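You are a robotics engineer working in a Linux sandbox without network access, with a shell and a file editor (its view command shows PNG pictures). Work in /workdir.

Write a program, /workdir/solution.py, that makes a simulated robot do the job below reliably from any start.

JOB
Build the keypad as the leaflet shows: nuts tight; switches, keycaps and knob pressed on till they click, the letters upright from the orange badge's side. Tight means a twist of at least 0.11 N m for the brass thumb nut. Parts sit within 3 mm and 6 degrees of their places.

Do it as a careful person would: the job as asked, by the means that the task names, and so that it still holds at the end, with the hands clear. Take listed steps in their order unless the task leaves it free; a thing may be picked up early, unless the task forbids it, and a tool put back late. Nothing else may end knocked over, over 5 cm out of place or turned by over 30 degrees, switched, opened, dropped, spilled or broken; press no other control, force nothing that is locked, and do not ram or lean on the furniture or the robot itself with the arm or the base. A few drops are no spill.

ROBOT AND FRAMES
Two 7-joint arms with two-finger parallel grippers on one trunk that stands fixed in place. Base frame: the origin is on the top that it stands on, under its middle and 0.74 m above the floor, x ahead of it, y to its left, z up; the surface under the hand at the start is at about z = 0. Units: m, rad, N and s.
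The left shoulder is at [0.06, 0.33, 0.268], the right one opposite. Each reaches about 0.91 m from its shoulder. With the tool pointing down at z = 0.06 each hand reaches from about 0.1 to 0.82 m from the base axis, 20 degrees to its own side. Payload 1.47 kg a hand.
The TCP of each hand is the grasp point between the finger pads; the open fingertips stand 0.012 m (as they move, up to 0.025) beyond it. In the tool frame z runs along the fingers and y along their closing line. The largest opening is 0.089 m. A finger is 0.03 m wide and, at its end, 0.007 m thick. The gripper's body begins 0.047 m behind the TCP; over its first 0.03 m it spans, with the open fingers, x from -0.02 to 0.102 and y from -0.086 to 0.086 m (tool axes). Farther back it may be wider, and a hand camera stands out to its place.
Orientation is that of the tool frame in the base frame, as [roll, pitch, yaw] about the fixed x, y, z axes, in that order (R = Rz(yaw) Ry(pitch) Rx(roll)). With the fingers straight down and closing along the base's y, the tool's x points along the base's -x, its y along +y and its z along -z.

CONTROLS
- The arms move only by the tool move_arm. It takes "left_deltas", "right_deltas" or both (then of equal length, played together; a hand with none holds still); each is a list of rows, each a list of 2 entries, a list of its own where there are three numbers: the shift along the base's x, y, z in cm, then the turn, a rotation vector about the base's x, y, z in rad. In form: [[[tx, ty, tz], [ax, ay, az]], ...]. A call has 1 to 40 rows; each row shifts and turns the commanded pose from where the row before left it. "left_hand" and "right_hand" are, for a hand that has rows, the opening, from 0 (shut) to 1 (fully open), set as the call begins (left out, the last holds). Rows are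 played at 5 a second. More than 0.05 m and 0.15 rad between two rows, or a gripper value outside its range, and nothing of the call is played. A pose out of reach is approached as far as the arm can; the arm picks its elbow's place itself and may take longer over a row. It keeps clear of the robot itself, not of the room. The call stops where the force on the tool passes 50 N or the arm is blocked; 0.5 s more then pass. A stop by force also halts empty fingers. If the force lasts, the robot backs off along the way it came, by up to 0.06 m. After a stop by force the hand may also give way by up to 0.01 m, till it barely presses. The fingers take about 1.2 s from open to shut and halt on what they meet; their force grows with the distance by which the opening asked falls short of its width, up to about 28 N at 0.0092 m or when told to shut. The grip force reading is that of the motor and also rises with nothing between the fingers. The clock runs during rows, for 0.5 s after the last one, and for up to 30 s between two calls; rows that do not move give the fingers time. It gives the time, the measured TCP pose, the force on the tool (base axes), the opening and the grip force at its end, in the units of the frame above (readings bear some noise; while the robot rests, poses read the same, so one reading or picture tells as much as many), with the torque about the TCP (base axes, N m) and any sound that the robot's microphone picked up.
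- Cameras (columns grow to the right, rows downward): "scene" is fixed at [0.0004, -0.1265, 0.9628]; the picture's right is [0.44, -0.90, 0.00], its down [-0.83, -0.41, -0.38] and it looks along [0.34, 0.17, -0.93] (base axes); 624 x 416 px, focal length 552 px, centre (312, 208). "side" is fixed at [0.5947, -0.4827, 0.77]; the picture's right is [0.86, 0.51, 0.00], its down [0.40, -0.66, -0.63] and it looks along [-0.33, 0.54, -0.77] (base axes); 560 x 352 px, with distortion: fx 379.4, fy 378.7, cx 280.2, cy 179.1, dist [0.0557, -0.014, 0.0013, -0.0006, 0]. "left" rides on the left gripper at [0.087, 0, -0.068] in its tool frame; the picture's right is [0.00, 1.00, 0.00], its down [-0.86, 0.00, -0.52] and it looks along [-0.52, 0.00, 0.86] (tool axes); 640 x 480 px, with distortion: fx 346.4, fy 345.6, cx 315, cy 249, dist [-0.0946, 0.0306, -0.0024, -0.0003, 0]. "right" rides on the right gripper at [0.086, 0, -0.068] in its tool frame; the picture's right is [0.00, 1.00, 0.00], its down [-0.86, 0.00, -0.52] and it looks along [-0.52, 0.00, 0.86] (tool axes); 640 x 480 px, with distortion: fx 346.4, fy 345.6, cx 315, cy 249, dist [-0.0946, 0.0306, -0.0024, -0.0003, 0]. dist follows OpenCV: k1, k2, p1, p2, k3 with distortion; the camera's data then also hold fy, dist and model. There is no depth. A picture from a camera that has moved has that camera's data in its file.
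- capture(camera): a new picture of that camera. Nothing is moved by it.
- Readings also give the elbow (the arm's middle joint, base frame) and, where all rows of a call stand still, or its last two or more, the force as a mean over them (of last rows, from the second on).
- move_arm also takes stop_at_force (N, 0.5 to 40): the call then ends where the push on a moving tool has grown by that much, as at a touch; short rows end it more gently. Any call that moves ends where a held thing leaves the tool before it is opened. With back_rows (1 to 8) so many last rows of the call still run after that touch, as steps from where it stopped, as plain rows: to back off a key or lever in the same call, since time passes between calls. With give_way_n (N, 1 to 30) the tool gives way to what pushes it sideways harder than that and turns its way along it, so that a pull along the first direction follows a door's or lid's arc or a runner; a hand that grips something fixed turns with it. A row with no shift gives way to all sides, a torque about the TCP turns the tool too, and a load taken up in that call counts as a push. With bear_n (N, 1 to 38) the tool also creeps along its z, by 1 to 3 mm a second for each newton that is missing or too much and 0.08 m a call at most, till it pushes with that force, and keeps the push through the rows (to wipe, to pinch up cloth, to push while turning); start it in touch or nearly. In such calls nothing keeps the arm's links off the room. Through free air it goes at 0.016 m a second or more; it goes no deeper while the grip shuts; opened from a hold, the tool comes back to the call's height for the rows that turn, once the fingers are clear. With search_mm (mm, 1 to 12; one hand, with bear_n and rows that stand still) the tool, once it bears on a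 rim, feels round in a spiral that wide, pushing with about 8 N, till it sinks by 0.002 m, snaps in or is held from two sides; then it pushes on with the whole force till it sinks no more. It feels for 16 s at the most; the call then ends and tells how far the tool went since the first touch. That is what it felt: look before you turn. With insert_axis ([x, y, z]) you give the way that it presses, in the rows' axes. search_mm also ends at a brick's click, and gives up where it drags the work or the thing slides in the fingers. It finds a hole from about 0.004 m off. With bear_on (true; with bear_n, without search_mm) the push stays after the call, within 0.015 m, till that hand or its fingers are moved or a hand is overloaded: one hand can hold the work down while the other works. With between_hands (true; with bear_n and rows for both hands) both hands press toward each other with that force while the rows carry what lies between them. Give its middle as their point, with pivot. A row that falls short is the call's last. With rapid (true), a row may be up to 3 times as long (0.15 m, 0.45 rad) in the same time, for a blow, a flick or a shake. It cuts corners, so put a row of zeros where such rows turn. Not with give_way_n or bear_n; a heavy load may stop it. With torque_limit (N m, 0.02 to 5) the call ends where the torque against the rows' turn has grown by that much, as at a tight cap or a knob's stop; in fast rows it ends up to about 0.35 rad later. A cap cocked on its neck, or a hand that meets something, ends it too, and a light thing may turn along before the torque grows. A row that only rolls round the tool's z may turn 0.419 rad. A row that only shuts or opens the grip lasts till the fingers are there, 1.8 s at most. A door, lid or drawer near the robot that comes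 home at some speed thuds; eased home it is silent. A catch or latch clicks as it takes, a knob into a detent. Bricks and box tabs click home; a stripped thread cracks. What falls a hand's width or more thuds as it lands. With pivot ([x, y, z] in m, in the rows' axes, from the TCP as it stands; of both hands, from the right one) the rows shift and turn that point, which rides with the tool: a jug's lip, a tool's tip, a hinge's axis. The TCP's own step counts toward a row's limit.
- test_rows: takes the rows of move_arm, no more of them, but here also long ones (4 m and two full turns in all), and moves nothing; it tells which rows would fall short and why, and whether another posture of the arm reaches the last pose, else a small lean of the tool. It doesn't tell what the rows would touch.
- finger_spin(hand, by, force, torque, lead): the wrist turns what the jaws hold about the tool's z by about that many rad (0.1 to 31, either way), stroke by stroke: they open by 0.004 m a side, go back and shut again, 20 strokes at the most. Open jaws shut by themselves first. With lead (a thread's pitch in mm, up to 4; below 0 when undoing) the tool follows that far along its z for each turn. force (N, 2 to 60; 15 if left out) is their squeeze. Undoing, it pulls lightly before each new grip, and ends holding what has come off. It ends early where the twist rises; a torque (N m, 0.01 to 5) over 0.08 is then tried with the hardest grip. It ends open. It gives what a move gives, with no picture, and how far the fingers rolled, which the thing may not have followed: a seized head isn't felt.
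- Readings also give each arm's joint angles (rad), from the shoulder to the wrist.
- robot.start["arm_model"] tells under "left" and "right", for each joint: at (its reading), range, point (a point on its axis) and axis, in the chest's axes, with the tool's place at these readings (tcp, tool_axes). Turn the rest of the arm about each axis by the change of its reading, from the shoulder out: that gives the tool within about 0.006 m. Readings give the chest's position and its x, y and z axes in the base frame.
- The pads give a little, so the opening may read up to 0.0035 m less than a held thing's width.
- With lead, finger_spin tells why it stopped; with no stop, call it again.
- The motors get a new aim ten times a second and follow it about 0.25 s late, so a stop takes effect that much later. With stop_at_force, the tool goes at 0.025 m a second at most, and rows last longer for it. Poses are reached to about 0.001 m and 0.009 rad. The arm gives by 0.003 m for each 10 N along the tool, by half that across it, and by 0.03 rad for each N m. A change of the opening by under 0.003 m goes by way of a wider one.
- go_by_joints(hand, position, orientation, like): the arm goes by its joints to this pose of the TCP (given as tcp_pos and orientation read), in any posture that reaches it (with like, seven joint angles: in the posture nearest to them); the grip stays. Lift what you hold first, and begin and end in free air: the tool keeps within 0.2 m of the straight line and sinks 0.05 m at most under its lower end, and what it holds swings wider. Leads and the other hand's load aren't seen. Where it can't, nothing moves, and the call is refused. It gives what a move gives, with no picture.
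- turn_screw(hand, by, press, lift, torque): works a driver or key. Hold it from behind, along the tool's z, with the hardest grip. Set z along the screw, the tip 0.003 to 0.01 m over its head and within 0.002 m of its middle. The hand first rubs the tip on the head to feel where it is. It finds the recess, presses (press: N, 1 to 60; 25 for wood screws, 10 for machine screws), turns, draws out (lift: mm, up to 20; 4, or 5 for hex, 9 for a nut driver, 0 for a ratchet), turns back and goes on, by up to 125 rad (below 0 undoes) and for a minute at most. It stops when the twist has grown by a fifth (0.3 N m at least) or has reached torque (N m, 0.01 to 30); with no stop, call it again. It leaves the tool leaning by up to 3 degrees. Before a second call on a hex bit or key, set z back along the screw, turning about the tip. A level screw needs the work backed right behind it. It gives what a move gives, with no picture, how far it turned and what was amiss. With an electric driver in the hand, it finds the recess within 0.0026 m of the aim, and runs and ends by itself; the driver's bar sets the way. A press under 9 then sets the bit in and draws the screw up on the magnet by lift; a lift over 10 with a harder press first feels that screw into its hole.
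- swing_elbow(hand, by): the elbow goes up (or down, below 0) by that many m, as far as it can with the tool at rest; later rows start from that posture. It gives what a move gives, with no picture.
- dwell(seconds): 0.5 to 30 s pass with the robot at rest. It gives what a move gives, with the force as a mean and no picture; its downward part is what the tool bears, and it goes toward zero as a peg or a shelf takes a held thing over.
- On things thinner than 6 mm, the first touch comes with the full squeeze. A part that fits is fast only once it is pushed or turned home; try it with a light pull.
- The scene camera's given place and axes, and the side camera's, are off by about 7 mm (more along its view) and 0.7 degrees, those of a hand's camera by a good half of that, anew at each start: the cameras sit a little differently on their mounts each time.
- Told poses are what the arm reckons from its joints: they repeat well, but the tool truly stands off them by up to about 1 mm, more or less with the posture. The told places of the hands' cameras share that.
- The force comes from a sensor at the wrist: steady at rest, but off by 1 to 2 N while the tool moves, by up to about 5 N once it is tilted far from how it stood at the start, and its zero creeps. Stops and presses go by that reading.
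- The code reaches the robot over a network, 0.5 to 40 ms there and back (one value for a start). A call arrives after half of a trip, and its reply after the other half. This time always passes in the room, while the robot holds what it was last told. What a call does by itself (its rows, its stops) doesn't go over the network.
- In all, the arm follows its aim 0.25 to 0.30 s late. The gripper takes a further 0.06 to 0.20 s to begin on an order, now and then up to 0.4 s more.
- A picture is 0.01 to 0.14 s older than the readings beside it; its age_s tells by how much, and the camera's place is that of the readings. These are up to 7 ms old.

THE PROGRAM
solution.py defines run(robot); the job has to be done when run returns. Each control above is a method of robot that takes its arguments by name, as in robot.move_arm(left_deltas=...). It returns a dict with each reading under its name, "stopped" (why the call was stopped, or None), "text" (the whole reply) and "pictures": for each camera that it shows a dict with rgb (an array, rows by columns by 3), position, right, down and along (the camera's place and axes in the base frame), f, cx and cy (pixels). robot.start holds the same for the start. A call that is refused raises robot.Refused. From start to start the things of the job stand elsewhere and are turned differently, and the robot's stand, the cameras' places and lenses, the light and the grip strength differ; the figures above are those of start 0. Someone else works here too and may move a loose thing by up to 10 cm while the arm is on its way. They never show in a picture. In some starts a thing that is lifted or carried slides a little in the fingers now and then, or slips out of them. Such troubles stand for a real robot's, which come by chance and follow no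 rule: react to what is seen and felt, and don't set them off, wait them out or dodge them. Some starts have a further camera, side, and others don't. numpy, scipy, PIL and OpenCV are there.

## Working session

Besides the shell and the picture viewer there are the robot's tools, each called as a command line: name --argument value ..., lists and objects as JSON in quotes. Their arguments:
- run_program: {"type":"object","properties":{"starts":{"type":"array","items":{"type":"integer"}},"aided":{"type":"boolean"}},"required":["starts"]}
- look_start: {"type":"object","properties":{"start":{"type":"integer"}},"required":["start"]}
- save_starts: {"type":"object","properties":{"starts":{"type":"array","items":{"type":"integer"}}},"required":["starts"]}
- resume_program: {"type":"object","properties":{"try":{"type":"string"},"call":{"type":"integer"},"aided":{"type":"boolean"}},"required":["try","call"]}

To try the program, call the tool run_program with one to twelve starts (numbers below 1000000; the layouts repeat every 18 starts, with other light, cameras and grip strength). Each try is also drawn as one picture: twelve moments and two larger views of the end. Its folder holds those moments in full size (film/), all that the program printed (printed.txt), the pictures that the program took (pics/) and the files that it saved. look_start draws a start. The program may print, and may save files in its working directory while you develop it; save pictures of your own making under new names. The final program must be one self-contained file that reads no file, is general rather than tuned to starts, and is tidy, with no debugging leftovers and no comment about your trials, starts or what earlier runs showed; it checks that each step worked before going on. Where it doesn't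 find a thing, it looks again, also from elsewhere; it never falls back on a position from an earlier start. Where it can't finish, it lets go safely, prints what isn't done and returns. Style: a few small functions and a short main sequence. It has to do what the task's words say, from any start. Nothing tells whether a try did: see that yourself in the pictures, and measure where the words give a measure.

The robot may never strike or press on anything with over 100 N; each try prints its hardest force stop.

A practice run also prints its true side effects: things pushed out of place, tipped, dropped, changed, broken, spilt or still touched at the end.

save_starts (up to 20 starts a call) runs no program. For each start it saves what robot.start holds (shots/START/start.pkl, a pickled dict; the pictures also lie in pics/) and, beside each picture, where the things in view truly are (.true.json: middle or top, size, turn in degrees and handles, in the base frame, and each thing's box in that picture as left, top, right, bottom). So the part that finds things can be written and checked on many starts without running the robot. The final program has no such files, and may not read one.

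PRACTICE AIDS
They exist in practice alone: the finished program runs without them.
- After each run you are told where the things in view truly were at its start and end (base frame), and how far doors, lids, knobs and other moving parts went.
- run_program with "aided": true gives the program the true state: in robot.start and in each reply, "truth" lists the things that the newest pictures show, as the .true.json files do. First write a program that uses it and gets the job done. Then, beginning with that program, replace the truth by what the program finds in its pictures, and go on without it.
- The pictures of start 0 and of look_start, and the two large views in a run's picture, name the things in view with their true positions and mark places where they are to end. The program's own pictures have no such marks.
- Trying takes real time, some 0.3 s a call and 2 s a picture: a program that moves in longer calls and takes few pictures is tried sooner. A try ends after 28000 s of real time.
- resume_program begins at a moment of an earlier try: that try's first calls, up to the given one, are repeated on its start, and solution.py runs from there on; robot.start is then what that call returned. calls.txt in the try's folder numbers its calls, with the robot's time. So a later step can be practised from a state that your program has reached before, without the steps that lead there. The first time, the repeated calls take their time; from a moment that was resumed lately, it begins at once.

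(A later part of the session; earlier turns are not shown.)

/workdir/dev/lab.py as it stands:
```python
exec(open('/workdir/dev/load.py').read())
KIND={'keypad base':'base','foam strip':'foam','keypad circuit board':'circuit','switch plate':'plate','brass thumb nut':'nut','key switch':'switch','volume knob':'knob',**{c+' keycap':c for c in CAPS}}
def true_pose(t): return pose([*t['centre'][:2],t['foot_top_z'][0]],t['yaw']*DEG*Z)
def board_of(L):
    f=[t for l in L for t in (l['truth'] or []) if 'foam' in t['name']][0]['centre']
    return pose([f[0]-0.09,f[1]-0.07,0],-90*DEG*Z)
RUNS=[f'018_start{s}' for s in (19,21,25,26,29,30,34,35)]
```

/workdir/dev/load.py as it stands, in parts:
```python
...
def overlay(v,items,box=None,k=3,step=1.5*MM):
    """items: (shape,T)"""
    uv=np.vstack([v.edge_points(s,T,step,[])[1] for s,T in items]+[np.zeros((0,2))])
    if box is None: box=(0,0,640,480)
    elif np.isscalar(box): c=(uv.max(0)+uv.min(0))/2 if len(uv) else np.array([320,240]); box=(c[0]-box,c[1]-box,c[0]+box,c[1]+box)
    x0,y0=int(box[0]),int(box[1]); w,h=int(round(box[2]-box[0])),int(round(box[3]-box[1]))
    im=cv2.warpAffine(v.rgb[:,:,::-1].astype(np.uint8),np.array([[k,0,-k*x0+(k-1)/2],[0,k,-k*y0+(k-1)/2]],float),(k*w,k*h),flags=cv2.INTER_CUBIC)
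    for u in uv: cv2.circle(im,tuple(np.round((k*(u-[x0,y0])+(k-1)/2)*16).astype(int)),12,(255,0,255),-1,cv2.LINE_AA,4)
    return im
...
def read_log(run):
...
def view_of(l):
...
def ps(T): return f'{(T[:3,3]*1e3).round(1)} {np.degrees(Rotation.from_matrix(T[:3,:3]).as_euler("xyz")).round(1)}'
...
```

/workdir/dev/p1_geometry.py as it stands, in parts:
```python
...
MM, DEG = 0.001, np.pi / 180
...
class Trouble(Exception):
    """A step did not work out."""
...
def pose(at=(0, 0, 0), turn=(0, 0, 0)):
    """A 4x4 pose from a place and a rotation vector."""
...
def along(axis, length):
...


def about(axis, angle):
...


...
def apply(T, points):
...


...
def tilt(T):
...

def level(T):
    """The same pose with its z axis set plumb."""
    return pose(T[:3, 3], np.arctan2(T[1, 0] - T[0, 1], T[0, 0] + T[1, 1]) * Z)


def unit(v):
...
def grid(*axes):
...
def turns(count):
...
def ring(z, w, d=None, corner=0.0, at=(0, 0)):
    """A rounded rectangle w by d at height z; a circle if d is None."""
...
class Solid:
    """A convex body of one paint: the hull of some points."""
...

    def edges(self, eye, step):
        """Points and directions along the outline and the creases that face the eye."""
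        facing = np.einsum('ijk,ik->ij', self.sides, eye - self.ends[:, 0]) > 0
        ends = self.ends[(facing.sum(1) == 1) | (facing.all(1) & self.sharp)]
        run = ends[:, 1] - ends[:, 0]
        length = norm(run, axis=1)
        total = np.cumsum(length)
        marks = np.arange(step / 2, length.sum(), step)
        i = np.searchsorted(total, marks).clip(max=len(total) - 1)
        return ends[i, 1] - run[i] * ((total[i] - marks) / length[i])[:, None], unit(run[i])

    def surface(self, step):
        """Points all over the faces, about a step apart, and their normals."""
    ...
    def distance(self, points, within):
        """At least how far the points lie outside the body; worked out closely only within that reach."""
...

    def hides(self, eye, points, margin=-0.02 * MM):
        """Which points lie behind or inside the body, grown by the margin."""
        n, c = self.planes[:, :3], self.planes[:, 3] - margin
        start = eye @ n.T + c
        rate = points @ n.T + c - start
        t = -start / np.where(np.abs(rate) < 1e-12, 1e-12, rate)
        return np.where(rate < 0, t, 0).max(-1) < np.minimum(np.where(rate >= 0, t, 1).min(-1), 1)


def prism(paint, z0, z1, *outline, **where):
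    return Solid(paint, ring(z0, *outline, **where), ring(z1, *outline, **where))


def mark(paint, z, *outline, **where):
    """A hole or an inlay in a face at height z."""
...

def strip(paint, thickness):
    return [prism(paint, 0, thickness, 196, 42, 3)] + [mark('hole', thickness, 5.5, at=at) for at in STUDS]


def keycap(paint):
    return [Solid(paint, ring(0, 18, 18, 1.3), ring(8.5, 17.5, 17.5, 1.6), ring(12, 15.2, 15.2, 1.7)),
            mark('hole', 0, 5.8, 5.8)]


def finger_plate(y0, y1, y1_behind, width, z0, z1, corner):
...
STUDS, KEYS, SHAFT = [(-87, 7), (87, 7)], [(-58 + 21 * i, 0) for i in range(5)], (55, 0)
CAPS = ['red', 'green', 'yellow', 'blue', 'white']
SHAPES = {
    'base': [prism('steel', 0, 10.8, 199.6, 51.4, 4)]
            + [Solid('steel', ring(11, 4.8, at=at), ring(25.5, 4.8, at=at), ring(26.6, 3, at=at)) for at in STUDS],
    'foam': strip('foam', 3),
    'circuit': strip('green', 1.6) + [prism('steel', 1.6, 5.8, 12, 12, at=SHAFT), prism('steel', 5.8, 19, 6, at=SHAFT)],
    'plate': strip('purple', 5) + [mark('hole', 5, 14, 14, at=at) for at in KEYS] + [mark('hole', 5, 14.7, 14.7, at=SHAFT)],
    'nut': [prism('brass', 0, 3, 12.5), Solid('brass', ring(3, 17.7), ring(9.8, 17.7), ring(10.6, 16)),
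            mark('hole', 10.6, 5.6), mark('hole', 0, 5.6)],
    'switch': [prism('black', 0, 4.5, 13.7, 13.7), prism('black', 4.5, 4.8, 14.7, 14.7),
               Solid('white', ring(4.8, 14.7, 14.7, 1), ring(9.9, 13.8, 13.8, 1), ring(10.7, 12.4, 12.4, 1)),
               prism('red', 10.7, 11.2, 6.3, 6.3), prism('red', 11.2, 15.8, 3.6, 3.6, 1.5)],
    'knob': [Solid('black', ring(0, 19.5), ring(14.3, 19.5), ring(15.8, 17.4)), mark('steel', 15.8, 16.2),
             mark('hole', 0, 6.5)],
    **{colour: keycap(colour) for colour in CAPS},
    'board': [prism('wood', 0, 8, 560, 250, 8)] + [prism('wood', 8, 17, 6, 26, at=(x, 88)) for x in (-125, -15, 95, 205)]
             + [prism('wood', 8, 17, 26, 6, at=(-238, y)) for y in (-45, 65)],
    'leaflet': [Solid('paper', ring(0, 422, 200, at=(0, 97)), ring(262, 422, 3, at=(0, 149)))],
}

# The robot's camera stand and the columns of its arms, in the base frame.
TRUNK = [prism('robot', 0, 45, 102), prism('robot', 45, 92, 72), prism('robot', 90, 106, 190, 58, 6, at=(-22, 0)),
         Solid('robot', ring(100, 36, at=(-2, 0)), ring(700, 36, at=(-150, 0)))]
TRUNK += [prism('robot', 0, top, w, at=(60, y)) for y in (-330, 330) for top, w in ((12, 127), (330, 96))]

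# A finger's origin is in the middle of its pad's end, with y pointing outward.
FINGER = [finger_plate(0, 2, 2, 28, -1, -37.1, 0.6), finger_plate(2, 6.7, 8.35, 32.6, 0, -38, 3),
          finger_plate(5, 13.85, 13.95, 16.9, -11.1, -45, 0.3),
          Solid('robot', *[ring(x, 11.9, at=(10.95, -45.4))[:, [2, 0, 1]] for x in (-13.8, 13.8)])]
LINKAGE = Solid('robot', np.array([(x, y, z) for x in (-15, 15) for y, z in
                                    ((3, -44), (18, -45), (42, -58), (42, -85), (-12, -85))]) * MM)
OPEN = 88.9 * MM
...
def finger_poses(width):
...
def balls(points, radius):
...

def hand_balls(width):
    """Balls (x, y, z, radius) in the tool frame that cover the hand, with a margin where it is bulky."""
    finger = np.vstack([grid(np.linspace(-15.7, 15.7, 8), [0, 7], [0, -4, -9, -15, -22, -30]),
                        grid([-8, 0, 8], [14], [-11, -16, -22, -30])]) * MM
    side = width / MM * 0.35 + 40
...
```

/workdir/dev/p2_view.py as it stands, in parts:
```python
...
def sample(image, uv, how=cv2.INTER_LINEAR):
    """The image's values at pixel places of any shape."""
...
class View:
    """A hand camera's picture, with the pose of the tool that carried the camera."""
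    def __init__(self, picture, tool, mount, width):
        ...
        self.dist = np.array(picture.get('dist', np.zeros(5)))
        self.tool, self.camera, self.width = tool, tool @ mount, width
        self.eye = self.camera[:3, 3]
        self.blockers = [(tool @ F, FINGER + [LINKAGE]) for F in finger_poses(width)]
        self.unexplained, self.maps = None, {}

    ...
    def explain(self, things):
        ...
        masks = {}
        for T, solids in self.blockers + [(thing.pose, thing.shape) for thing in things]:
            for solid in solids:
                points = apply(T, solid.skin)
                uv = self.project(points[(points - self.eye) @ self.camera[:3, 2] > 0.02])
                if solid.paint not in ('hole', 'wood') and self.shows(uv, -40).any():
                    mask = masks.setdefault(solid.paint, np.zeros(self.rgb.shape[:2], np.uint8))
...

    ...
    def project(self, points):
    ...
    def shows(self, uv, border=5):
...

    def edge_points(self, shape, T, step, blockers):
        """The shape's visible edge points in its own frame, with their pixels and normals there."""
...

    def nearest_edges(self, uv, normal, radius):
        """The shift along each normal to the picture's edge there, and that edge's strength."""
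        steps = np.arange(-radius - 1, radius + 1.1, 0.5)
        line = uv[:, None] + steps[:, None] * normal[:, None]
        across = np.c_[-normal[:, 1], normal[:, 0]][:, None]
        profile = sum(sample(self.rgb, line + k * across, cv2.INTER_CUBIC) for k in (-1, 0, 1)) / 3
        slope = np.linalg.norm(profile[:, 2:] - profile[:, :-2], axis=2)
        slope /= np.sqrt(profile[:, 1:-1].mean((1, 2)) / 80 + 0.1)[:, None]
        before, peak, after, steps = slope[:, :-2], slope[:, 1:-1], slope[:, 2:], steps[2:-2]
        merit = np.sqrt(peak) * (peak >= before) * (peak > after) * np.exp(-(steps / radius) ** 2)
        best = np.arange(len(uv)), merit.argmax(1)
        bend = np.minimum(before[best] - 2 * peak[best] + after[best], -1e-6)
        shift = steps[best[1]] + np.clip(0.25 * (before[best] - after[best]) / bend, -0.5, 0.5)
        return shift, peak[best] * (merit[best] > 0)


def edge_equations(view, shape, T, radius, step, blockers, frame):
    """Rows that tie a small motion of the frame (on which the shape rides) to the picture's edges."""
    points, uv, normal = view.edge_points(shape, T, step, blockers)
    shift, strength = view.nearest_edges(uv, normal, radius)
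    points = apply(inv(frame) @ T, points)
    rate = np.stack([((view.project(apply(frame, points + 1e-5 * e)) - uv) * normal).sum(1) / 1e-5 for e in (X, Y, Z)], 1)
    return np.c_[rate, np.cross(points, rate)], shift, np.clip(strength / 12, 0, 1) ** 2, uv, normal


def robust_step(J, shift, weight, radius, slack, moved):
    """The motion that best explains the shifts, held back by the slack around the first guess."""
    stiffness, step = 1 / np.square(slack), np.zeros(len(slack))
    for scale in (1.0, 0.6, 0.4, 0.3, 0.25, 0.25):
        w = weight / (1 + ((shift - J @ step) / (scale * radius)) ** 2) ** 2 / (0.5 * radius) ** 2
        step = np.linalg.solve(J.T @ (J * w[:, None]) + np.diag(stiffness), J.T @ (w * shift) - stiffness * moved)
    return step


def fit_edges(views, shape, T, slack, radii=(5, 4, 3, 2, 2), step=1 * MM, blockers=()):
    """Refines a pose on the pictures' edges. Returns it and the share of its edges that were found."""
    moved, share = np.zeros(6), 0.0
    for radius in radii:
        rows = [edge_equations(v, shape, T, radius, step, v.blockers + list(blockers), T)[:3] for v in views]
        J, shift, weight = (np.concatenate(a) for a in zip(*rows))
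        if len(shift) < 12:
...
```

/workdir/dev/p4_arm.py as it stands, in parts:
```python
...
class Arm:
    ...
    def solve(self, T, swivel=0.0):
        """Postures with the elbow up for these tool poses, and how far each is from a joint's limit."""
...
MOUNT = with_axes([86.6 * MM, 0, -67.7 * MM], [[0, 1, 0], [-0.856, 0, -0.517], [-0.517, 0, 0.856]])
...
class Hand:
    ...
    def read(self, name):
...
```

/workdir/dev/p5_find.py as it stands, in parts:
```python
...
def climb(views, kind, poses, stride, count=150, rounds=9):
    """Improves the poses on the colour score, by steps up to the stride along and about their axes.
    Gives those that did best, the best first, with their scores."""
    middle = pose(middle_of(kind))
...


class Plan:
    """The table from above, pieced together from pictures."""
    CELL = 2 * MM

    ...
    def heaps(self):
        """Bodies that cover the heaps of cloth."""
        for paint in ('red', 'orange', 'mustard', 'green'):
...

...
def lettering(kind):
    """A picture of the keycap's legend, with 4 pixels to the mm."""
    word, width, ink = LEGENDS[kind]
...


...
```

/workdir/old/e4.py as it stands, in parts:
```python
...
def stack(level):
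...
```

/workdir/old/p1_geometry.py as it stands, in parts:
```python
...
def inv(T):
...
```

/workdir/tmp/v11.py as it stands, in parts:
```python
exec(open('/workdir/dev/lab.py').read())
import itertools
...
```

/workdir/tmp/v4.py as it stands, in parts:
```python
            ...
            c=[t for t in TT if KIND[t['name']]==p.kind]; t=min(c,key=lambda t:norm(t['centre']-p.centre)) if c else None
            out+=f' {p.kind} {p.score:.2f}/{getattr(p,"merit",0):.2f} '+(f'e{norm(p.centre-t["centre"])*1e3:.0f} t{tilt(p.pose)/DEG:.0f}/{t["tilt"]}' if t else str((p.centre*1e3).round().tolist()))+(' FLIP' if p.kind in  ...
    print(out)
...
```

```bash
cd /workdir/dev; python3 - <<'E'
import re
p=open('p1_geometry.py').read()
p=p.replace('''    def edges(self, eye, step):
        """Points and directions along the outline and the creases that face the eye."""
''','''    def edges(self, eye):
        """Points and directions along the outline and the creases that face the eye."""
        step = np.clip(self.half.max() / 11, 0.5 * MM, 3 * MM)
''')
p=p.replace("return ends[i, 1] - run[i] * ((total[i] - marks) / length[i])[:, None], unit(run[i])","return np.c_[ends[i, 1] - run[i] * ((total[i] - marks) / length[i])[:, None], unit(run[i])]")
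p=p.replace("def hides(self, eye, points, margin=-0.02 * MM):","def hides(self, eye, points, margin):")
p=p.replace('''def prism(paint''','''class Shape:
    """Solids that move as one."""

    def __init__(self, *solids):
        self.solids, self.bodies = solids, [solid for solid in solids if solid.paint != 'hole']
        self.skin = np.vstack([solid.skin for solid in self.bodies])
        self.hull = Solid(None, *(solid.corners for solid in solids))
        self.middle, self.half = self.hull.middle, self.hull.half

    def joined(self, other, T):
        return Shape(*self.solids, *(Solid(solid.paint, apply(T, solid.corners)) for solid in other.solids))

    def hides(self, eye, points, margin):
        hidden = self.hull.hides(eye, points, margin)
        if hidden.any():
            hidden[hidden] = np.any([solid.hides(eye, points[hidden], margin) for solid in self.bodies], 0)
        return hidden

    @lru_cache(None)
    def speckles(self, count):
        """About so many points on the outer faces, with their normals, by paint. Upright steel only mirrors."""
        step, found = np.sqrt(sum(ConvexHull(solid.corners).area for solid in self.bodies) / count), {}
        for solid in self.bodies:
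            points, normals = solid.surface(step)
            gaps = [other.distance(points + out * normals, MM) for other in self.solids for out in (0.03 * MM, 1.2 * MM)]
            shown = (np.min(gaps, 0) > 0) & ((solid.paint != 'steel') | (np.abs(normals[:, 2]) > 0.9))
            found.setdefault(solid.paint, []).extend(np.c_[points, normals][shown])
        return {paint: np.float32(rows) for paint, rows in found.items() if rows}


class Thing:
    """Something in the room, and where it was last seen."""

    def __init__(self, kind, T, shape=None):
        self.kind, self.pose, self.shape = kind, T, shape or SHAPES[kind]

    @property
    def centre(self):
        return apply(self.pose, self.shape.middle)


def prism(paint''',1)
p=p.replace('''def strip(paint, thickness):
    return [prism(paint, 0, thickness, 196, 42, 3)] + [mark('hole', thickness, 5.5, at=at) for at in STUDS]


def keycap(paint):
    return [Solid(paint, ring(0, 18, 18, 1.3), ring(8.5, 17.5, 17.5, 1.6), ring(12, 15.2, 15.2, 1.7)),
            mark('hole', 0, 5.8, 5.8)]
''','''def strip(paint, thickness, *fittings):
    return Shape(prism(paint, 0, thickness, 196, 42, 3), *(mark('hole', thickness, 5.5, at=at) for at in STUDS), *fittings)


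def keycap(paint):
    return Shape(Solid(paint, ring(0, 18, 18, 1.3), ring(8.5, 17.5, 17.5, 1.6), ring(12, 15.2, 15.2, 1.7)),
                 mark('hole', 0, 5.8, 5.8))
''')
a=p.index("SHAPES = {"); b=p.index("OPEN = ")
p=p[:a]+'''SHAPES = {
    'base': Shape(prism('steel', 0, 10.8, 199.6, 51.4, 4),
                  *(Solid('steel', ring(11, 4.8, at=at), ring(25.5, 4.8, at=at), ring(26.6, 3, at=at)) for at in STUDS)),
    'foam': strip('foam', 3),
    'circuit': strip('green', 1.6, prism('steel', 1.6, 5.8, 12, 12, at=SHAFT), prism('steel', 5.8, 19, 6, at=SHAFT)),
    'plate': strip('purple', 5, *(mark('hole', 5, 14, 14, at=at) for at in KEYS), mark('hole', 5, 14.7, 14.7, at=SHAFT)),
    'nut': Shape(prism('brass', 0, 3, 12.5), Solid('brass', ring(3, 17.7), ring(9.8, 17.7), ring(10.6, 16)),
                 mark('hole', 10.6, 5.6), mark('hole', 0, 5.6)),
    'switch': Shape(prism('black', 0, 4.5, 13.7, 13.7), prism('black', 4.5, 4.8, 14.7, 14.7),
                    Solid('white', ring(4.8, 14.7, 14.7, 1), ring(9.9, 13.8, 13.8, 1), ring(10.7, 12.4, 12.4, 1)),
                    prism('red', 10.7, 11.2, 6.3, 6.3), prism('red', 11.2, 15.8, 3.6, 3.6, 1.5)),
    'knob': Shape(Solid('black', ring(0, 19.5), ring(14.3, 19.5), ring(15.8, 17.4)), mark('steel', 15.8, 16.2),
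                  mark('hole', 0, 6.5)),
    **{colour: keycap(colour) for colour in CAPS},
    'board': Shape(prism('wood', 0, 8, 560, 250, 8), *(prism('wood', 8, 17, 6, 26, at=(x, 88)) for x in (-125, -15, 95, 205)),
                   *(prism('wood', 8, 17, 26, 6, at=(-238, y)) for y in (-45, 65))),
    'leaflet': Shape(Solid('paper', ring(0, 422, 200, at=(0, 97)), ring(262, 422, 3, at=(0, 149)))),
    # The robot's camera stand and the columns of its arms, in the base frame.
    'trunk': Shape(prism('robot', 0, 45, 102), prism('robot', 45, 92, 72), prism('robot', 90, 106, 190, 58, 6, at=(-22, 0)),
                   Solid('robot', ring(100, 36, at=(-2, 0)), ring(700, 36, at=(-150, 0))),
                   *(prism('robot', 0, top, w, at=(60, y)) for y in (-330, 330) for top, w in ((12, 127), (330, 96)))),
}

# A finger's origin is in the middle of its pad's end, with y pointing outward.
FINGER = Shape(finger_plate(0, 2, 2, 28, -1, -37.1, 0.6), finger_plate(2, 6.7, 8.35, 32.6, 0, -38, 3),
               finger_plate(5, 13.85, 13.95, 16.9, -11.1, -45, 0.3),
               Solid('robot', *[ring(x, 11.9, at=(10.95, -45.4))[:, [2, 0, 1]] for x in (-13.8, 13.8)]))
LINKAGE = Shape(Solid('robot', MM * np.array([(x, y, z) for x in (-15, 15) for y, z in
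                                              ((3, -44), (18, -45), (42, -58), (42, -85), (-12, -85))])))
'''+p[b:]
a=p.index("def hand_balls")
p=p[:a]+'''@lru_cache(300)
def hand_balls(width):
    """Balls (x, y, z, radius) in the tool frame that cover the hand, with a margin where it is bulky."""
    finger = np.vstack([grid(np.linspace(-14, 14, 7), [0, 7], [-4, -9, -15, -22, -30]), grid(np.linspace(-14, 14, 7), [1, 6.7], [0]),
                        grid([-16.3, 16.3], [2, 7], [-2, -6, -12, -20, -30]), grid([-8, 0, 8], [14], [-11, -16, -22, -30])]) * MM
    side = width / MM * 0.35 + 40
    body = [balls(grid([0], [-side, side], [-62, -85]), 21), balls(grid([0], [8 - side, side - 8], [-48]), 19),
            balls(grid([0], [-22, 22], [-78, -105, -130]), 39), balls(grid([-40], [-12, 12], [-100]), 25),
            balls(np.array([(90, 0, -80), (88, 0, -95), (60, 0, -115)]), 25), balls(grid([0], [0], [-165, -205, -240]), 53)]
    return np.vstack([balls(apply(finger_poses(width), finger).reshape(-1, 3), 0), np.vstack(body) * MM])
'''
open('p1_geometry.py','w').write(p)

p=open('p2_view.py').read()
p=p.replace("self.blockers = [(tool @ F, FINGER + [LINKAGE]) for F in finger_poses(width)]\n        self.unexplained, self.maps = None, {}",
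 "self.fingers = [Thing('finger', tool @ F, shape) for F in finger_poses(width) for shape in (FINGER, LINKAGE)]\n        self.unexplained, self.maps = None, {}")
p=p.replace("self.tool, self.camera, self.width = tool, tool @ mount, width","self.camera = tool @ mount")
p=p.replace('''        for T, solids in self.blockers + [(thing.pose, thing.shape) for thing in things]:
            for solid in solids:
                points = apply(T, solid.skin)
''','''        for thing in self.fingers + things:
            for solid in thing.shape.bodies:
                points = apply(thing.pose, solid.skin)
''').replace("if solid.paint not in ('hole', 'wood') and","if solid.paint != 'wood' and")
a=p.index("    def edge_points"); b=p.index("    def nearest_edges")
p=p[:a]+'''    def edge_points(self, shape, T, blockers=()):
        """The shape's visible edge points in its own frame, with their pixels and normals there."""
        eye = apply(inv(T), self.eye)
        found = np.vstack([solid.edges(eye) for solid in shape.solids])
        found = found[self.shows(self.project(apply(T, found[:, :3])))]
        found = found[~shape.hides(eye, found[:, :3], -0.02 * MM)]
        for thing in blockers:
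            local = inv(thing.pose)
            found = found[~thing.shape.hides(apply(local, self.eye), apply(local @ T, found[:, :3]), 0.7 * MM)]
        uv = self.project(apply(T, found[:, :3]))
        run = unit(self.project(apply(T, found[:, :3] + 0.1 * MM * found[:, 3:])) - uv)
        return found[:, :3], uv, np.c_[run[:, 1], -run[:, 0]]

'''+p[b:]
a=p.index("    def nearest_edges"); 
p=p[:a]+'''    def nearest_edges(self, uv, normal, radius):
        """The shift along each normal to the picture's edge there, and how clear that edge is, from 0 to 1."""
        steps = np.arange(-radius - 1, radius + 1.1, 0.5)
        line = uv[:, None] + steps[:, None] * normal[:, None]
        across = np.c_[-normal[:, 1], normal[:, 0]][:, None]
        profile = sum(sample(self.rgb, line + k * across, cv2.INTER_CUBIC) for k in (-1, 0, 1)) / 3
        slope = norm(profile[:, 2:] - profile[:, :-2], axis=2) / np.sqrt(profile.mean((1, 2)) / 80 + 0.1)[:, None]
        shift, height = best_peak(slope, np.sqrt(slope) * np.exp(-(steps[1:-1] / radius) ** 2))
        return shift, np.clip(height / 12, 0, 1) ** 2

    def finger_edges(self, finger, uv, normal, radius):
        """The same for the outline of a finger, where the picture steps from dark to bright."""
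        mask = np.zeros(self.rgb.shape[:2], np.float32)
        for solid in FINGER.solids:
            cv2.fillConvexPoly(mask, cv2.convexHull(self.project(apply(finger, solid.corners)).round().astype(np.int32)), 1)
        outward = np.trunc(1.1 * (sample(mask, uv - 2.5 * normal) - sample(mask, uv + 2.5 * normal)))
        steps = np.arange(-radius - 3, radius + 3.1, 0.5)
        grey = sample(self.rgb, uv[:, None] + steps[:, None] * (outward[:, None] * normal)[:, None], cv2.INTER_CUBIC).mean(2)
        inside, outside, rise = grey[:, :-12], grey[:, 12:], grey[:, 7:-5] - grey[:, 5:-7]
        shift, height = best_peak(rise, rise / (inside + 20) * (outside > 1.5 * inside + 8))
        return outward * shift, 1.0 * (height > 5)


def best_peak(curves, merit):
    """For curves sampled each half pixel about a middle: the place and height of the peak with the most merit."""
    before, peak, after = curves[:, :-2], curves[:, 1:-1], curves[:, 2:]
    merit = merit[:, 1:-1] * (peak >= before) * (peak > after)
    best = np.arange(len(curves)), merit.argmax(1)
    fraction = 0.5 * (before - after)[best] / np.minimum((before - 2 * peak + after)[best], -1e-6)
    return (best[1] - merit.shape[1] // 2 + np.clip(fraction, -1, 1)) / 2, peak[best] * (merit[best] > 0)


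def edge_rates(view, frame, points, uv, normal):
    """How far the edge points shift along their normals for a small motion of the frame on which they ride."""
    rate = np.stack([((view.project(apply(frame, points + 1e-5 * e)) - uv) * normal).sum(1) / 1e-5 for e in (X, Y, Z)], 1)
    return np.c_[rate, np.cross(points, rate)]


def robust_step(rows, radius, slack, moved):
    """The motion that best explains rows of (rates, shifts, weights), held back by the slack about the first guess,
    and the share of the edges that agree with it."""
    J, shift, weight = (np.concatenate(column) for column in zip(*rows))
    stiffness, step = 1 / np.square(slack), np.zeros(6)
    for scale in (1.0, 0.6, 0.4, 0.3, 0.25, 0.25):
        w = weight / (1 + ((shift - J @ step) / (scale * radius)) ** 2) ** 2 / (0.5 * radius) ** 2
        step = np.linalg.solve(J.T @ (J * w[:, None]) + np.diag(stiffness), J.T @ (w * shift) - stiffness * moved)
    return step, np.sum(weight * (np.abs(shift - J @ step) < 0.9)) / max(len(shift), 40)


def fit_edges(views, shape, T, slack, blockers=(), radii=(7, 5, 4, 3, 2, 2)):
    """Refines a pose on the pictures' edges. Gives it and the share of its edges that were found."""
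    moved, share = np.zeros(6), 0.0
    for radius in radii:
        rows = []
        for view in views:
            points, uv, normal = view.edge_points(shape, T, [*view.fingers, *blockers])
            rows.append((edge_rates(view, T, points, uv, normal), *view.nearest_edges(uv, normal, radius)))
        change, share = robust_step(rows, radius, slack, moved)
        T, moved = T @ pose(change[:3], change[3:]), moved + change
    return T, share


def fit_mount(shots, mount):
    """Finds where the camera truly sits on the hand, from its fingers in shots of (picture, opening).
    Gives the mount and the share of the fingers' edges that were found."""
    moved, share = np.zeros(6), 0.0
    for radius in (30, 24, 18, 12, 8, 5, 3, 2, 2, 2):
        rows = []
        for picture, width in shots:
            view = View(picture, pose(), mount, width)
            for finger in finger_poses(width):
                points, uv, normal = view.edge_points(FINGER, finger)
                rates = -edge_rates(view, mount, apply(inv(mount) @ finger, points), uv, normal)
                rows.append((rates, *view.finger_edges(finger, uv, normal, radius)))
        change, share = robust_step(rows, radius, [4 * MM] * 3 + [0.005] * 3, moved)
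        mount, moved = mount @ pose(change[:3], change[3:]), moved + change
    return mount, share
'''
open('p2_view.py','w').write(p)
E
cat > p3_room.py <<'E'


# ------------------------------------------------------------------ the room

CELL = 2 * MM
TABLE = grid(np.arange(0, 0.62, CELL), np.arange(-0.6, 0.599, CELL), [0]).reshape(-1, 600, 3)


class Room:
    """All that the arms have to keep clear of. The parts that are fitted count as the base's own shape."""

    def __init__(self):
        self.trunk = Thing('trunk', pose())
        self.things, self.fitted, self.mistakes = [self.trunk], [], []

    def all(self, *kinds):
        return [thing for thing in self.things if thing.kind in kinds]

    def but(self, *things):
        return [thing for thing in self.things if thing not in things]

    @property
    def keypad(self):
        if not self.all('base'):
            raise Trouble('the base is not to be seen')
        return self.all('base')[0]

    def ground(self, points):
        """The height of the table or the board under the points."""
        return sum(8 * MM * (np.abs(apply(inv(board.pose), points))[..., :2] < board.shape.half[:2]).all(-1)
                   for board in self.all('board'))

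    def clearance(self, spheres, ignore=(), within=12 * MM):
        """The least gap between each stack of balls and the room, as far as it is under the reach given."""
        points, radii = spheres[..., :3], spheres[..., 3]
        gap = np.minimum.reduce([points[..., 2], 0.6 - np.abs(points[..., 1]), 0.64 - points[..., 0], radii + within]) - radii
        for thing in self.but(*ignore):
            reach = np.abs(thing.pose[:3, :3]) @ thing.shape.half + within
            near = np.logical_and.reduce([np.abs(points[..., k] - thing.centre[k]) < reach[k] + radii for k in range(3)])
            if near.any():
                local, r = apply(inv(thing.pose), points[near]), radii[near]
                gap[near] = np.minimum.reduce([gap[near]] + [s.distance(local, r + within) - r for s in thing.shape.bodies])
        return gap.min(-1, initial=within)

    def hidden(self, eyes, point):
        """From which of the eyes something tall stands before the point."""
        rays = point + np.linspace(0.25, 1, 12)[:, None] * (eyes - point)[:, None]
        return self.clearance(balls(rays, 9 * MM)) < 0

    def leeway(self, points, ignore):
        """How far the flat and empty ground reaches around each point."""
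        free = np.uint8(cv2.Laplacian(self.ground(TABLE), -1) == 0)
        for thing in self.but(*ignore):
            for solid in thing.shape.bodies[thing.kind == 'board':]:
                cells = (apply(thing.pose, solid.corners) - TABLE[0, 0])[:, [1, 0]] / CELL
                cv2.fillConvexPoly(free, cv2.convexHull(cells.round().astype(np.int32)), 0)
        return sample(cv2.distanceTransform(free, cv2.DIST_L2, 5), (points - TABLE[0, 0])[..., [1, 0]] / CELL) * CELL
E
mv p5_find.py p4_find.py; mv p4_arm.py p5_arm.py
cat > p4_find.py <<'E'


# ------------------------------------------------------------------ finding things

# The parts of the kit and how many there are of each.
STRIPS = ['foam', 'circuit', 'plate']
LONG, SMALL = ['base', *STRIPS], ['nut', 'switch', *CAPS, 'knob']
KIT = {**dict.fromkeys(LONG + SMALL, 1), 'nut': 2, 'switch': 5}

# Each keycap's legend, its width in mm, and whether it is paler (1) or darker (-1) than the cap.
LEGENDS = {'red': ('ESC', 11.6, 1), 'green': ('GO', 8.6, 1), 'yellow': ('ON', 8.2, -1), 'blue': ('UP', 7.8, 1),
           'white': ('RUN', 11.6, -1)}


@lru_cache(None)
def lettering(kind):
    """A picture of the keycap's legend, with 4 pixels to the mm."""
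    word, width, ink = LEGENDS[kind]
    page = cv2.putText(np.zeros((160, 400), np.uint8), word, (20, 120), cv2.FONT_HERSHEY_SIMPLEX, 4, 255, 16)
    x, y, w, h = cv2.boundingRect(page)
    half = round(width * 2)
    letters = cv2.resize(np.float32(page[y:y + h, x:x + w]), (2 * half, 18), interpolation=cv2.INTER_AREA)
    return ink * cv2.GaussianBlur(np.pad(letters, ((5, 5), (25 - half, 25 - half))), (0, 0), 1.2)


def read_legend(views, kind, T, trust=0.0):
    """The keycap's pose, turned so that its legend reads best, and how well it does; about 0 is middling."""
    face = (grid(15.5 - np.arange(32), np.arange(54) - 26.5, [48])[:, [1, 0, 2]] * MM / 4).reshape(32, 54, 3)
    poses, matches = T @ about(Z, turns(4)), np.array([trust, 0, 0, 0])
    views = [view for view in views if unit(view.eye - T[:3, 3]) @ T[:3, 2] > 0.3]
    for k, turned in enumerate(poses):
        for view in views:
            patch = sample(view.rgb, view.project(apply(turned, face))).mean(2)
            matches[k] += (cv2.matchTemplate(patch, lettering(kind), cv2.TM_CCOEFF_NORMED).max() - 0.55) / len(views)
    return poses[matches.argmax()], matches.max()


def colour_score(views, shape, poses, count):
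    """How well the pictures show the shape's paints where it would be at each of the poses; about 1 at best."""
    speckles, poses, total = shape.speckles(count), np.float32(poses), 0
    eyes = apply(inv(poses), np.float32([view.eye for view in views])) - np.float32(shape.middle)
    far = norm(eyes, axis=-1, keepdims=True)
    eyes *= far.reshape(-1, len(views), 1).mean(0) ** 2 / far ** 3
    for paint, rows in speckles.items():
        points = apply(poses, rows[:, :3])
        for k, view in enumerate(views):
            facing = np.maximum(eyes[..., k, :] @ rows[:, 3:].T, 0)
            total += (facing * view.evidence(paint, view.pixels(points))).sum(-1)
    return total * 4 / sum(map(len, speckles.values())) / len(views)


def climb(views, shape, poses, stride, count):
    """Improves the poses on the colour score, by steps up to the stride along and about their axes.
    Gives those that did best, the best first, with their scores."""
    middle, poses = pose(shape.middle), poses.reshape(-1, 4, 4)
    moving = np.diag(stride)[np.flatnonzero(stride)]
    for scale in np.geomspace(1, 0.15, 9):
        steps = scale * np.vstack([np.zeros(6), moving, -moving])
        scores = colour_score(views, shape, poses[:, None] @ middle @ pose(steps[:, :3], steps[:, 3:]) @ inv(middle), count)
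        up, down = np.split(scores[:, 1:] - scores[:, :1], 2, axis=1)
        step = (up - down) / (np.maximum(-2 * (up + down), np.abs(up - down)) + 1e-3) @ moving * scale
        poses = poses @ middle @ pose(step[:, :3], step[:, 3:]) @ inv(middle)
        poses = poses[np.argsort(-scores.max(1))[:max(6, int(0.7 * len(poses)))]]
    scores = colour_score(views, shape, poses, count)
    return poses[np.argsort(-scores)], np.sort(scores)[::-1]


def rough_poses(views, shape, point, count):
    """Poses of a small part near the point, an upright one first, with their colour scores."""
    centred = pose(-shape.middle)
    upright = pose(point + grid([-3, 3], [-3, 3], [0]) * MM)[:, None] @ about(Z, np.array([0, 30, 60]) * DEG)
    tumbled = about(Z, turns(8))[:, None, None] @ about(X, np.array([35, 90, 130, 180]) * DEG)[:, None] @ about(Z, [0, 45 * DEG])
    first, scores = climb(views, shape, upright @ centred, [4 * MM] * 3 + [0, 0, 0.3], count)
    others, more = climb(views, shape, pose(apply(first[0], shape.middle)) @ tumbled @ centred, [2.5 * MM] * 3 + [0.3] * 3, count)
    return np.vstack([first[:1], others]), np.r_[scores[0], more - 0.08]


def locate(views, part, blockers=()):
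    """The part's pose near where it is thought to be, however it lies, and the share of its edges that were found."""
    shape, found = part.shape, []
    if part.kind in LONG:
        guesses = part.pose @ pose(grid([-8, 8], [-4, 4], [0]) * MM)
        flat = climb(views, shape, level(guesses), [6 * MM, 5 * MM, 4 * MM, 0, 0, 0.05], 1200)[0][0]
        free = climb(views, shape, guesses, [6 * MM, 5 * MM, 4 * MM, 0.12, 0.04, 0.05], 1200)[0][0]
        guesses, over, count = np.array([flat, free, part.pose]), about(Z, np.pi), 1200
    else:
        guesses, count = rough_poses(views, shape, part.centre, 250)[0][:5], 250
        over = pose(shape.middle) @ about(X, np.pi) @ pose(-shape.middle)
    for T in [*guesses, *guesses @ over]:
        upright = tilt(T) < 1e-4
        T, share = fit_edges(views, shape, T, [2 * MM] * 3 + [0.004 if upright else 0.2] * 2 + [0.2], blockers)
        T, match = read_legend(views, part.kind, T) if part.kind in CAPS else (T, 0)
        merit = share + 0.5 * match + 0.3 * colour_score(views, shape, T[None], count)[0]
        found.append((merit + upright * (0.02 if part.kind in LONG else 0.08), T, share))
    return max(found, key=lambda fit: fit[0])[1:]


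class Plan:
    """The table from above, pieced together from pictures."""

    def __init__(self, views, room):
        self.points = TABLE + np.multiply.outer(room.ground(TABLE) + 9 * MM, Z)
        self.views, self.pixels = views, [view.pixels(np.float32(self.points)) for view in views]
        self.weights = [np.float32(unit(view.eye - self.points)[..., 2] ** 6) for view in views]
        self.explain(room.things)

    def explain(self, things):
        for view in self.views:
            view.explain(things)

    def evidence(self, paints):
        total, shown = 0, 0.03
        for view, pixels, weight in zip(self.views, self.pixels, self.weights):
            total += weight * np.max([view.evidence(paint, pixels) for paint in paints], 0)
            shown += weight * view.unexplained.take(pixels)
        return total / shown

    def patches(self, paints, half, yaws, count):
        """Poses of the rectangles of that half size which stand out most in these paints, with their merits."""
        evidence, rim = self.evidence(paints), 8 * MM
        cells = np.arange(-int((norm(half) + rim) / CELL) - 1, int((norm(half) + rim) / CELL) + 2)
        offsets = grid(cells, cells, [0]).reshape(len(cells), len(cells), 3) * CELL
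        merit, best = np.full(evidence.shape, -9.0), np.zeros(evidence.shape)
        for yaw in yaws:
            out = (np.abs(apply(about(Z, -yaw), offsets))[..., :2] - half).max(-1)
            inside, around = out < 0, (out > 2 * MM) & (out < rim)
            found = cv2.filter2D(evidence, -1, np.float32(inside / inside.sum() - 0.6 * around / around.sum()))
            merit, best = np.maximum(merit, found), np.where(found > merit, yaw, best)
        while merit.max() > 0.5 and count:
            cell, count = np.unravel_index(merit.argmax(), merit.shape), count - 1
            yield pose(self.points[cell], best[cell] * Z), merit.max()
            merit[norm(self.points - self.points[cell], axis=2) < 1.5 * half.min()] = -9

    def heaps(self):
        """Bodies that cover the heaps of cloth."""
        for paint in ('red', 'orange', 'mustard', 'green'):
            mask = cv2.morphologyEx(np.uint8(cv2.blur(self.evidence([paint]), (5, 5)) > 0.2), cv2.MORPH_OPEN, np.ones((15, 15)))
            count, labels = cv2.connectedComponents(mask)
            for k in range(1, count):
                foot = TABLE[labels == k]
                yield Thing('cloth', pose(), Shape(Solid(paint, foot, foot + 20 * MM * Z, 0.6 * foot + 0.4 * foot.mean(0) + 70 * MM * Z)))

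    def nearest(self, point):
        """The four pictures that show the point best."""
        return sorted(self.views, key=lambda view: norm(view.eye - point) - view.unexplained.take(view.pixels(point)))[:4]


def find_furniture(views, room):
    """Finds the wooden board and the leaflet behind it."""
    shape = SHAPES['board']
    for board, _ in Plan(views, room).patches(['wood'], shape.half[:2], np.arange(-102, -77, 3) * DEG, 1):
        board = climb(views, shape, board @ along(Z, -9 * MM), [4 * MM, 4 * MM, 0, 0, 0, 0.02], 3000)[0][0]
        board = fit_edges(views, Shape(shape.solids[0]), board, [3 * MM, 3 * MM, 1e-5, 1e-4, 1e-4, 0.02])[0]
        guesses = board @ pose(grid(np.linspace(-0.16, 0.16, 9), [0.145, 0.185], [0]))
        leaflet = climb(views, SHAPES['leaflet'], guesses, [20 * MM, 20 * MM, 0, 0, 0, 0.08], 2000)[0][0]
        room.things += [Thing('board', board), Thing('leaflet', leaflet)]


def find_long_parts(plan, room, known):
    """Finds the base and the loose strips, where they stand out or where they were known to be."""
    for kind in (kind for kind in LONG if kind not in room.fitted):
        guesses = [part for part in known if part.kind == kind]
        shape = guesses[0].shape if guesses else SHAPES[kind]
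        paints = [SHAPES[layer].solids[0].paint for layer in LONG if layer == kind or (kind == 'base' and layer in room.fitted)]
        guesses += [Thing(kind, T @ along(Z, -5 * MM), shape) for T, _ in plan.patches(paints, shape.half[:2], turns(72)[:36], 1)]
        fits = [(*locate(plan.nearest(part.centre), part), part) for part in guesses]
        if fits:
            T, _, part = max(fits, key=lambda fit: fit[1])
            part.pose = T
            room.things.append(part)
            plan.explain(room.things)


def find_small_parts(plan, room):
    """Finds as many of each small part as are still loose, the likeliest first."""
    missing, suspects = {kind: KIT[kind] - room.fitted.count(kind) for kind in SMALL}, []
    for kind in filter(missing.get, SMALL):
        for T, merit in plan.patches(list(SHAPES[kind].speckles(80)), np.full(2, 8 * MM), [0.0], 14):
            poses, scores = rough_poses(plan.nearest(T[:3, 3]), SHAPES[kind], T[:3, 3], 80)
            part = Thing(kind, poses[scores.argmax()])
            doubts = sum(other.kind == kind and norm(other.centre - part.centre) < 10 * MM for other in room.mistakes)
            suspects.append((scores.max() * merit * 0.6 ** doubts, part))
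    for score, part in sorted(suspects, key=lambda suspect: -suspect[0]):
        if missing[part.kind] and score > 0.15 and all(norm(part.centre - other.centre) > 10 * MM for other in room.all(*SMALL)):
            room.things.append(part)
            missing[part.kind] -= 1


def map_table(views, room):
    """Finds all that lies on the table anew."""
    known, room.things = room.all(*LONG), room.all('trunk', 'board', 'leaflet')
    if not room.all('board'):
        find_furniture(views, room)
    plan = Plan(views, room)
    find_long_parts(plan, room, known)
    room.things += plan.heaps()
    plan.explain(room.things)
    find_small_parts(plan, room)
E
python3 - <<'E'
p=open('/workdir/dev/p1_geometry.py').read()
p=p.replace('''    return pose(T[:3, 3], np.arctan2(T[1, 0] - T[0, 1], T[0, 0] + T[1, 1]) * Z)''','''    return pose(T[..., :3, 3]) @ about(Z, np.arctan2(T[..., 1, 0] - T[..., 0, 1], T[..., 0, 0] + T[..., 1, 1]))''')
p=p.replace("mark('steel', 15.8, 16.2)","mark('steel', 15.8, 16.2)")
open('/workdir/dev/p1_geometry.py','w').write(p)
p=open('/workdir/dev/load.py').read()
p=p.replace("v.edge_points(s,T,step,[])","v.edge_points(s,T)")
open('/workdir/dev/load.py','w').write(p)
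E
cat > ../tmp/w1.py <<'E'
exec(open('/workdir/dev/lab.py').read())
import itertools
ims=[]
for r in sys.argv[1:] or RUNS:
    L=read_log(r); S=[l for l in L if l['tag']=='survey']; V=[view_of(l) for l in S]; t=time.time()
    for cam in ('left','right'):
        F=[l for l in L if l['tag']=='finger' and l['cam']==cam]; old=[l for l in S if l['cam']==cam][0]['mount']
        m,sh=fit_mount([(dict(l['pic'],rgb=cv2.imdecode(l['pic']['rgb'],1)),l['width']) for l in F],MOUNT); print('  mount',ps(inv(old)@m),round(sh,2))
    t=time.time(); room=Room(); map_table(V,room)
    print(r,'t',round(time.time()-t,1),len(room.all('cloth')),len(room.all(*KIT)))
    TT=[t for l in S for t in l['truth'] if t['name'] in KIND]; out=''
    for p in room.all(*KIT):
        c=[t for t in TT if KIND[t['name']]==p.kind]; t=min(c,key=lambda t:norm(t['centre']-p.centre)) if c else None
        out+=f' {p.kind} '+(f'e{norm(p.centre-t["centre"])*1e3:.0f} t{tilt(p.pose)/DEG:.0f}/{t["tilt"]}' if t else str((p.centre*1e3).round().tolist()))+(' FLIP' if p.kind in LONG and np.cos(np.arctan2(p.pose[1,0],p.pose[0,0])-t['yaw']*DEG)<0 else '')+';'
    print(out); out=''
    C=[l for l in L if isinstance(l['tag'],dict)]
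    for _,g in itertools.groupby(C,key=lambda l:str(l['tag'])):
        g=list(g); t=g[0]['tag']; kind=KIND.get(t['name'])
        if kind is None: continue
        now=[u for u in g[-1]['truth'] if u['name']==t['name'] and norm(np.subtract(u['centre'],t['centre']))<0.002]
        part=min(room.all(kind),key=lambda p:norm(p.centre-t['centre'])); V=[view_of(l) for l in g]; t0=time.time()
        for v in V: v.explain(room.but(part))
        T,share=locate(V,part,[k for k in room.all('base') if k is not part])
        e=(apply(T,part.shape.middle)-t['centre'])*1e3; dy=(np.degrees(np.arctan2(T[1,0],T[0,0]))-t['yaw']+180)%360-180
        if kind=='switch': dy=(dy+45)%90-45
        if kind in('nut','knob'): dy=0
        bad=norm(e[:2])>1.2 or abs(e[2])>1.3 or abs(dy)>2 or abs(tilt(T)/DEG-t['tilt'])>3 or share<0.55 or kind=='base'
        if bad: print(f'    {kind:7} n{len(V)} {"" if now else "MOVED"} e{e.round(1)} tilt {tilt(T)/DEG:.1f}/{t["tilt"]} dy {dy:.1f} share {share:.2f} {time.time()-t0:.1f}s')
E
cd /workdir; python3 tmp/w1.py
```

```text
  mount [-0.  0.  0.] [-0.  0.  0.] 0.28
  mount [-0.1  0.1 -0. ] [ 0.  0. -0.] 0.28
018_start19 t 10.4 5 17
 base e1 t1/0; foam e1 t0/0; circuit e1 t0/0; plate e0 t0/0; white e2 t0/0; red e2 t0/27; green e3 t0/0; knob [131.0, 16.0, 10.0]; switch e1 t0/0; switch e2 t0/0; blue e2 t0/0; yellow e2 t0/0; nut e2 t152/0; switch e105 t0/0; switch e3 t0/0; switch e113 t33/0; nut e1 t0/0;
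    switch  n2  e[ -14.4 -267.1    2.9] tilt 0.1/0 dy -1.4 share 0.78 0.6s
    switch  n2  e[ -44.8 -193.     2.5] tilt 0.1/99 dy 39.9 share 0.89 0.6s
    base    n2  e[ 0.7  1.  -0.9] tilt 0.2/0 dy -0.4 share 0.71 0.4s
  mount [-0.1 -0.1  0. ] [-0.   0.1 -0. ] 0.29
  mount [-0. -0.  0.] [0. 0. 0.] 0.3
018_start21 t 12.5 3 17
 base e5 t0/0; foam e2 t0/0; circuit e3 t0/0; plate e1 t0/0; red e2 t0/0; yellow e2 t0/0; green e4 t42/0; switch e1 t0/0; nut e3 t0/0; switch e1 t0/0; blue e2 t0/0; nut e2 t162/0; white e4 t0/0; switch e2 t0/0; switch e2 t0/0; switch e2 t0/0; knob [480.0, -361.0, 10.0];
    switch  n2  e[ 0.2 -0.3  1.5] tilt 0.1/0 dy 0.7 share 0.87 0.6s
    base    n2  e[ 0.   0.4 -1. ] tilt 0.2/0 dy -0.3 share 0.65 0.4s
    circuit n2  e[-0.2 -0.4 -1.6] tilt 0.1/0 dy 0.1 share 0.82 0.5s
  mount [-0.1 -0.   0. ] [-0.  0. -0.] 0.3
  mount [-0. -0.  0.] [-0.  0. -0.] 0.29
018_start25 t 8.3 4 17
 base e1 t2/0; foam e2 t0/0; circuit e1 t0/0; plate e0 t0/0; blue e2 t0/0; white e4 t0/0; red e1 t0/0; switch e1 t118/127; green e1 t0/0; yellow e2 t0/0; switch e3 t0/0; switch e2 t0/0; knob [202.0, -309.0, 18.0]; switch e1 t0/0; switch e3 t0/0; nut e2 t165/0; nut e1 t0/0;
    switch  n2  e[-0.2  0.5 -0.3] tilt 130.9/127 dy 1.0 share 0.71 0.6s
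    base    n2  e[ 0.2  0.3 -0.7] tilt 0.2/0 dy 0.1 share 0.80 0.4s
    white   n2 MOVED e[-24.7  12.    5.3] tilt 98.8/0 dy -7.2 share 0.28 0.4s
  mount [-0.   0.1  0. ] [ 0.  0. -0.] 0.28
  mount [ 0.  0. -0.] [ 0. -0.  0.] 0.28
018_start26 t 10.7 4 17
 base e0 t0/0; foam e0 t0/0; circuit e1 t0/0; plate e0 t0/0; nut e3 t176/0; nut e3 t174/0; red e2 t0/0; knob [300.0, -215.0, 16.0]; blue e3 t0/0; switch e4 t0/0; switch e3 t0/0; white e2 t0/0; green e2 t0/0; switch e3 t0/12; switch e4 t105/99; yellow e2 t62/0; switch e5 t0/0;
    base    n2  e[-0.   0.2 -0.2] tilt 0.1/0 dy 0.0 share 0.80 0.6s
  mount [ 0. -0.  0.] [-0. -0.  0.] 0.29
  mount [-0.1  0.   0. ] [ 0.  0. -0.] 0.28
018_start29 t 10.0 4 17
 base e2 t0/0; foam e1 t0/0; circuit e1 t15/14; plate e1 t0/0; red e2 t0/0; yellow e1 t0/0; knob [190.0, -210.0, 12.0]; blue e1 t0/0; nut e1 t0/0; switch e1 t0/0; white e182 t75/0; green e3 t0/0; nut e2 t0/0; switch e2 t7/0; switch e2 t0/0; switch e2 t0/0; switch e3 t96/99;
    plate   n2  e[ 0.4  0.  -1.4] tilt 0.0/0 dy -0.1 share 0.87 0.7s
    base    n2  e[-0.2  0.4 -0.8] tilt 0.3/0 dy -0.2 share 0.79 0.4s
    white   n2  e[  85.  -162.1    3.7] tilt 35.0/0 dy 28.0 share 0.00 0.3s
  mount [ 0.  -0.1  0. ] [-0. -0.  0.] 0.29
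  mount [ 0. -0.  0.] [ 0. -0. -0.] 0.28
018_start30 t 9.7 4 17
 base e2 t0/0; foam e1 t0/0; circuit e1 t7/7; plate e1 t0/0; yellow e2 t0/0; red e2 t0/0; knob [200.0, -101.0, 19.0]; switch e4 t9/0; switch e2 t4/0; nut e2 t170/0; white e4 t0/0; nut e5 t0/0; green e5 t0/0; switch e2 t127/127; switch e4 t0/0; switch e3 t0/0; blue e4 t0/0;
    plate   n2  e[ 1.1 -0.7  0.4] tilt 0.2/0 dy 0.1 share 0.92 0.7s
    switch  n2  e[-0.2 -1.2  1.3] tilt 0.1/0 dy 0.4 share 0.74 0.7s
    white   n2  e[ 0.7 -1.2  1.2] tilt 0.1/0 dy -0.2 share 0.91 0.4s
    foam    n2  e[ 1.3 -0.6  1. ] tilt 0.3/0 dy 0.2 share 0.96 0.4s
    green   n2  e[ 0.6 -1.4  1. ] tilt 0.0/0 dy -0.2 share 0.89 0.4s
    switch  n2  e[ 0.9 -1.   1.6] tilt 0.1/0 dy 0.2 share 0.81 0.6s
    nut     n2  e[ 0.2 -2.   1. ] tilt 0.1/0 dy 0.0 share 0.82 0.5s
    base    n2  e[ 1.1 -0.8  1.8] tilt 0.1/0 dy 0.1 share 0.72 0.4s
  mount [ 0.1  0.1 -0. ] [ 0.1 -0.   0. ] 0.31
  mount [-0.  0.  0.] [0. 0. 0.] 0.29
018_start34 t 8.7 4 17
 base e2 t0/0; foam e3 t0/0; circuit e1 t0/0; plate e2 t0/0; white e3 t0/0; green e3 t30/0; switch e4 t98/99; blue e1 t0/0; nut e1 t0/0; switch e1 t0/0; switch e85 t142/0; nut e3 t0/0; switch e2 t0/0; red e3 t0/0; switch e1 t0/0; yellow e3 t0/0; knob [210.0, -300.0, 5.0];
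    plate   n2  e[-0.4 -0.1 -1.3] tilt 0.1/0 dy -0.1 share 0.93 0.7s
    foam    n2  e[-0.8 -0.1 -1.4] tilt 0.1/0 dy -0.0 share 0.89 0.4s
    base    n2  e[-0.1 -0.3 -0.8] tilt 0.3/0 dy -0.0 share 0.76 0.4s
    switch  n2  e[  53.3 -174.5    2.8] tilt 0.0/0 dy 4.0 share 0.00 0.4s
    switch  n2  e[-0.2 -0.9 -0.5] tilt 104.3/99 dy -0.8 share 0.80 0.6s
  mount [-0.  0. -0.] [ 0.  0. -0.] 0.27
  mount [-0.  0. -0.] [ 0.  0. -0.] 0.28
018_start35 t 9.7 4 17
 base e0 t3/0; foam e1 t0/0; circuit e1 t26/25; plate e0 t0/0; knob e1 t0/0; white e5 t39/180; red e1 t0/0; switch e2 t0/0; switch e1 t0/0; green e4 t0/0; nut e3 t0/0; blue e1 t0/30; switch e1 t0/0; switch e1 t0/0; yellow e1 t0/0; nut e1 t0/0; switch e48 t0/0;
    base    n2  e[ 0.4 -0.1  0.3] tilt 0.2/0 dy 0.1 share 0.81 1.2s
    circuit n2  e[ 0.3 -0.5 -1.5] tilt 24.7/25 dy -0.2 share 0.78 0.5s
    switch  n2  e[-6.5 41.6 -9.1] tilt 20.0/0 dy 18.4 share 0.43 0.8s
    white   n2  e[-0.5 -0.1 -0.7] tilt 177.1/180 dy 89.2 share 0.74 1.3s
    knob    n2 MOVED e[0.5 0.  1.2] tilt 0.1/0 dy 0.0 share 0.35 0.6s
```

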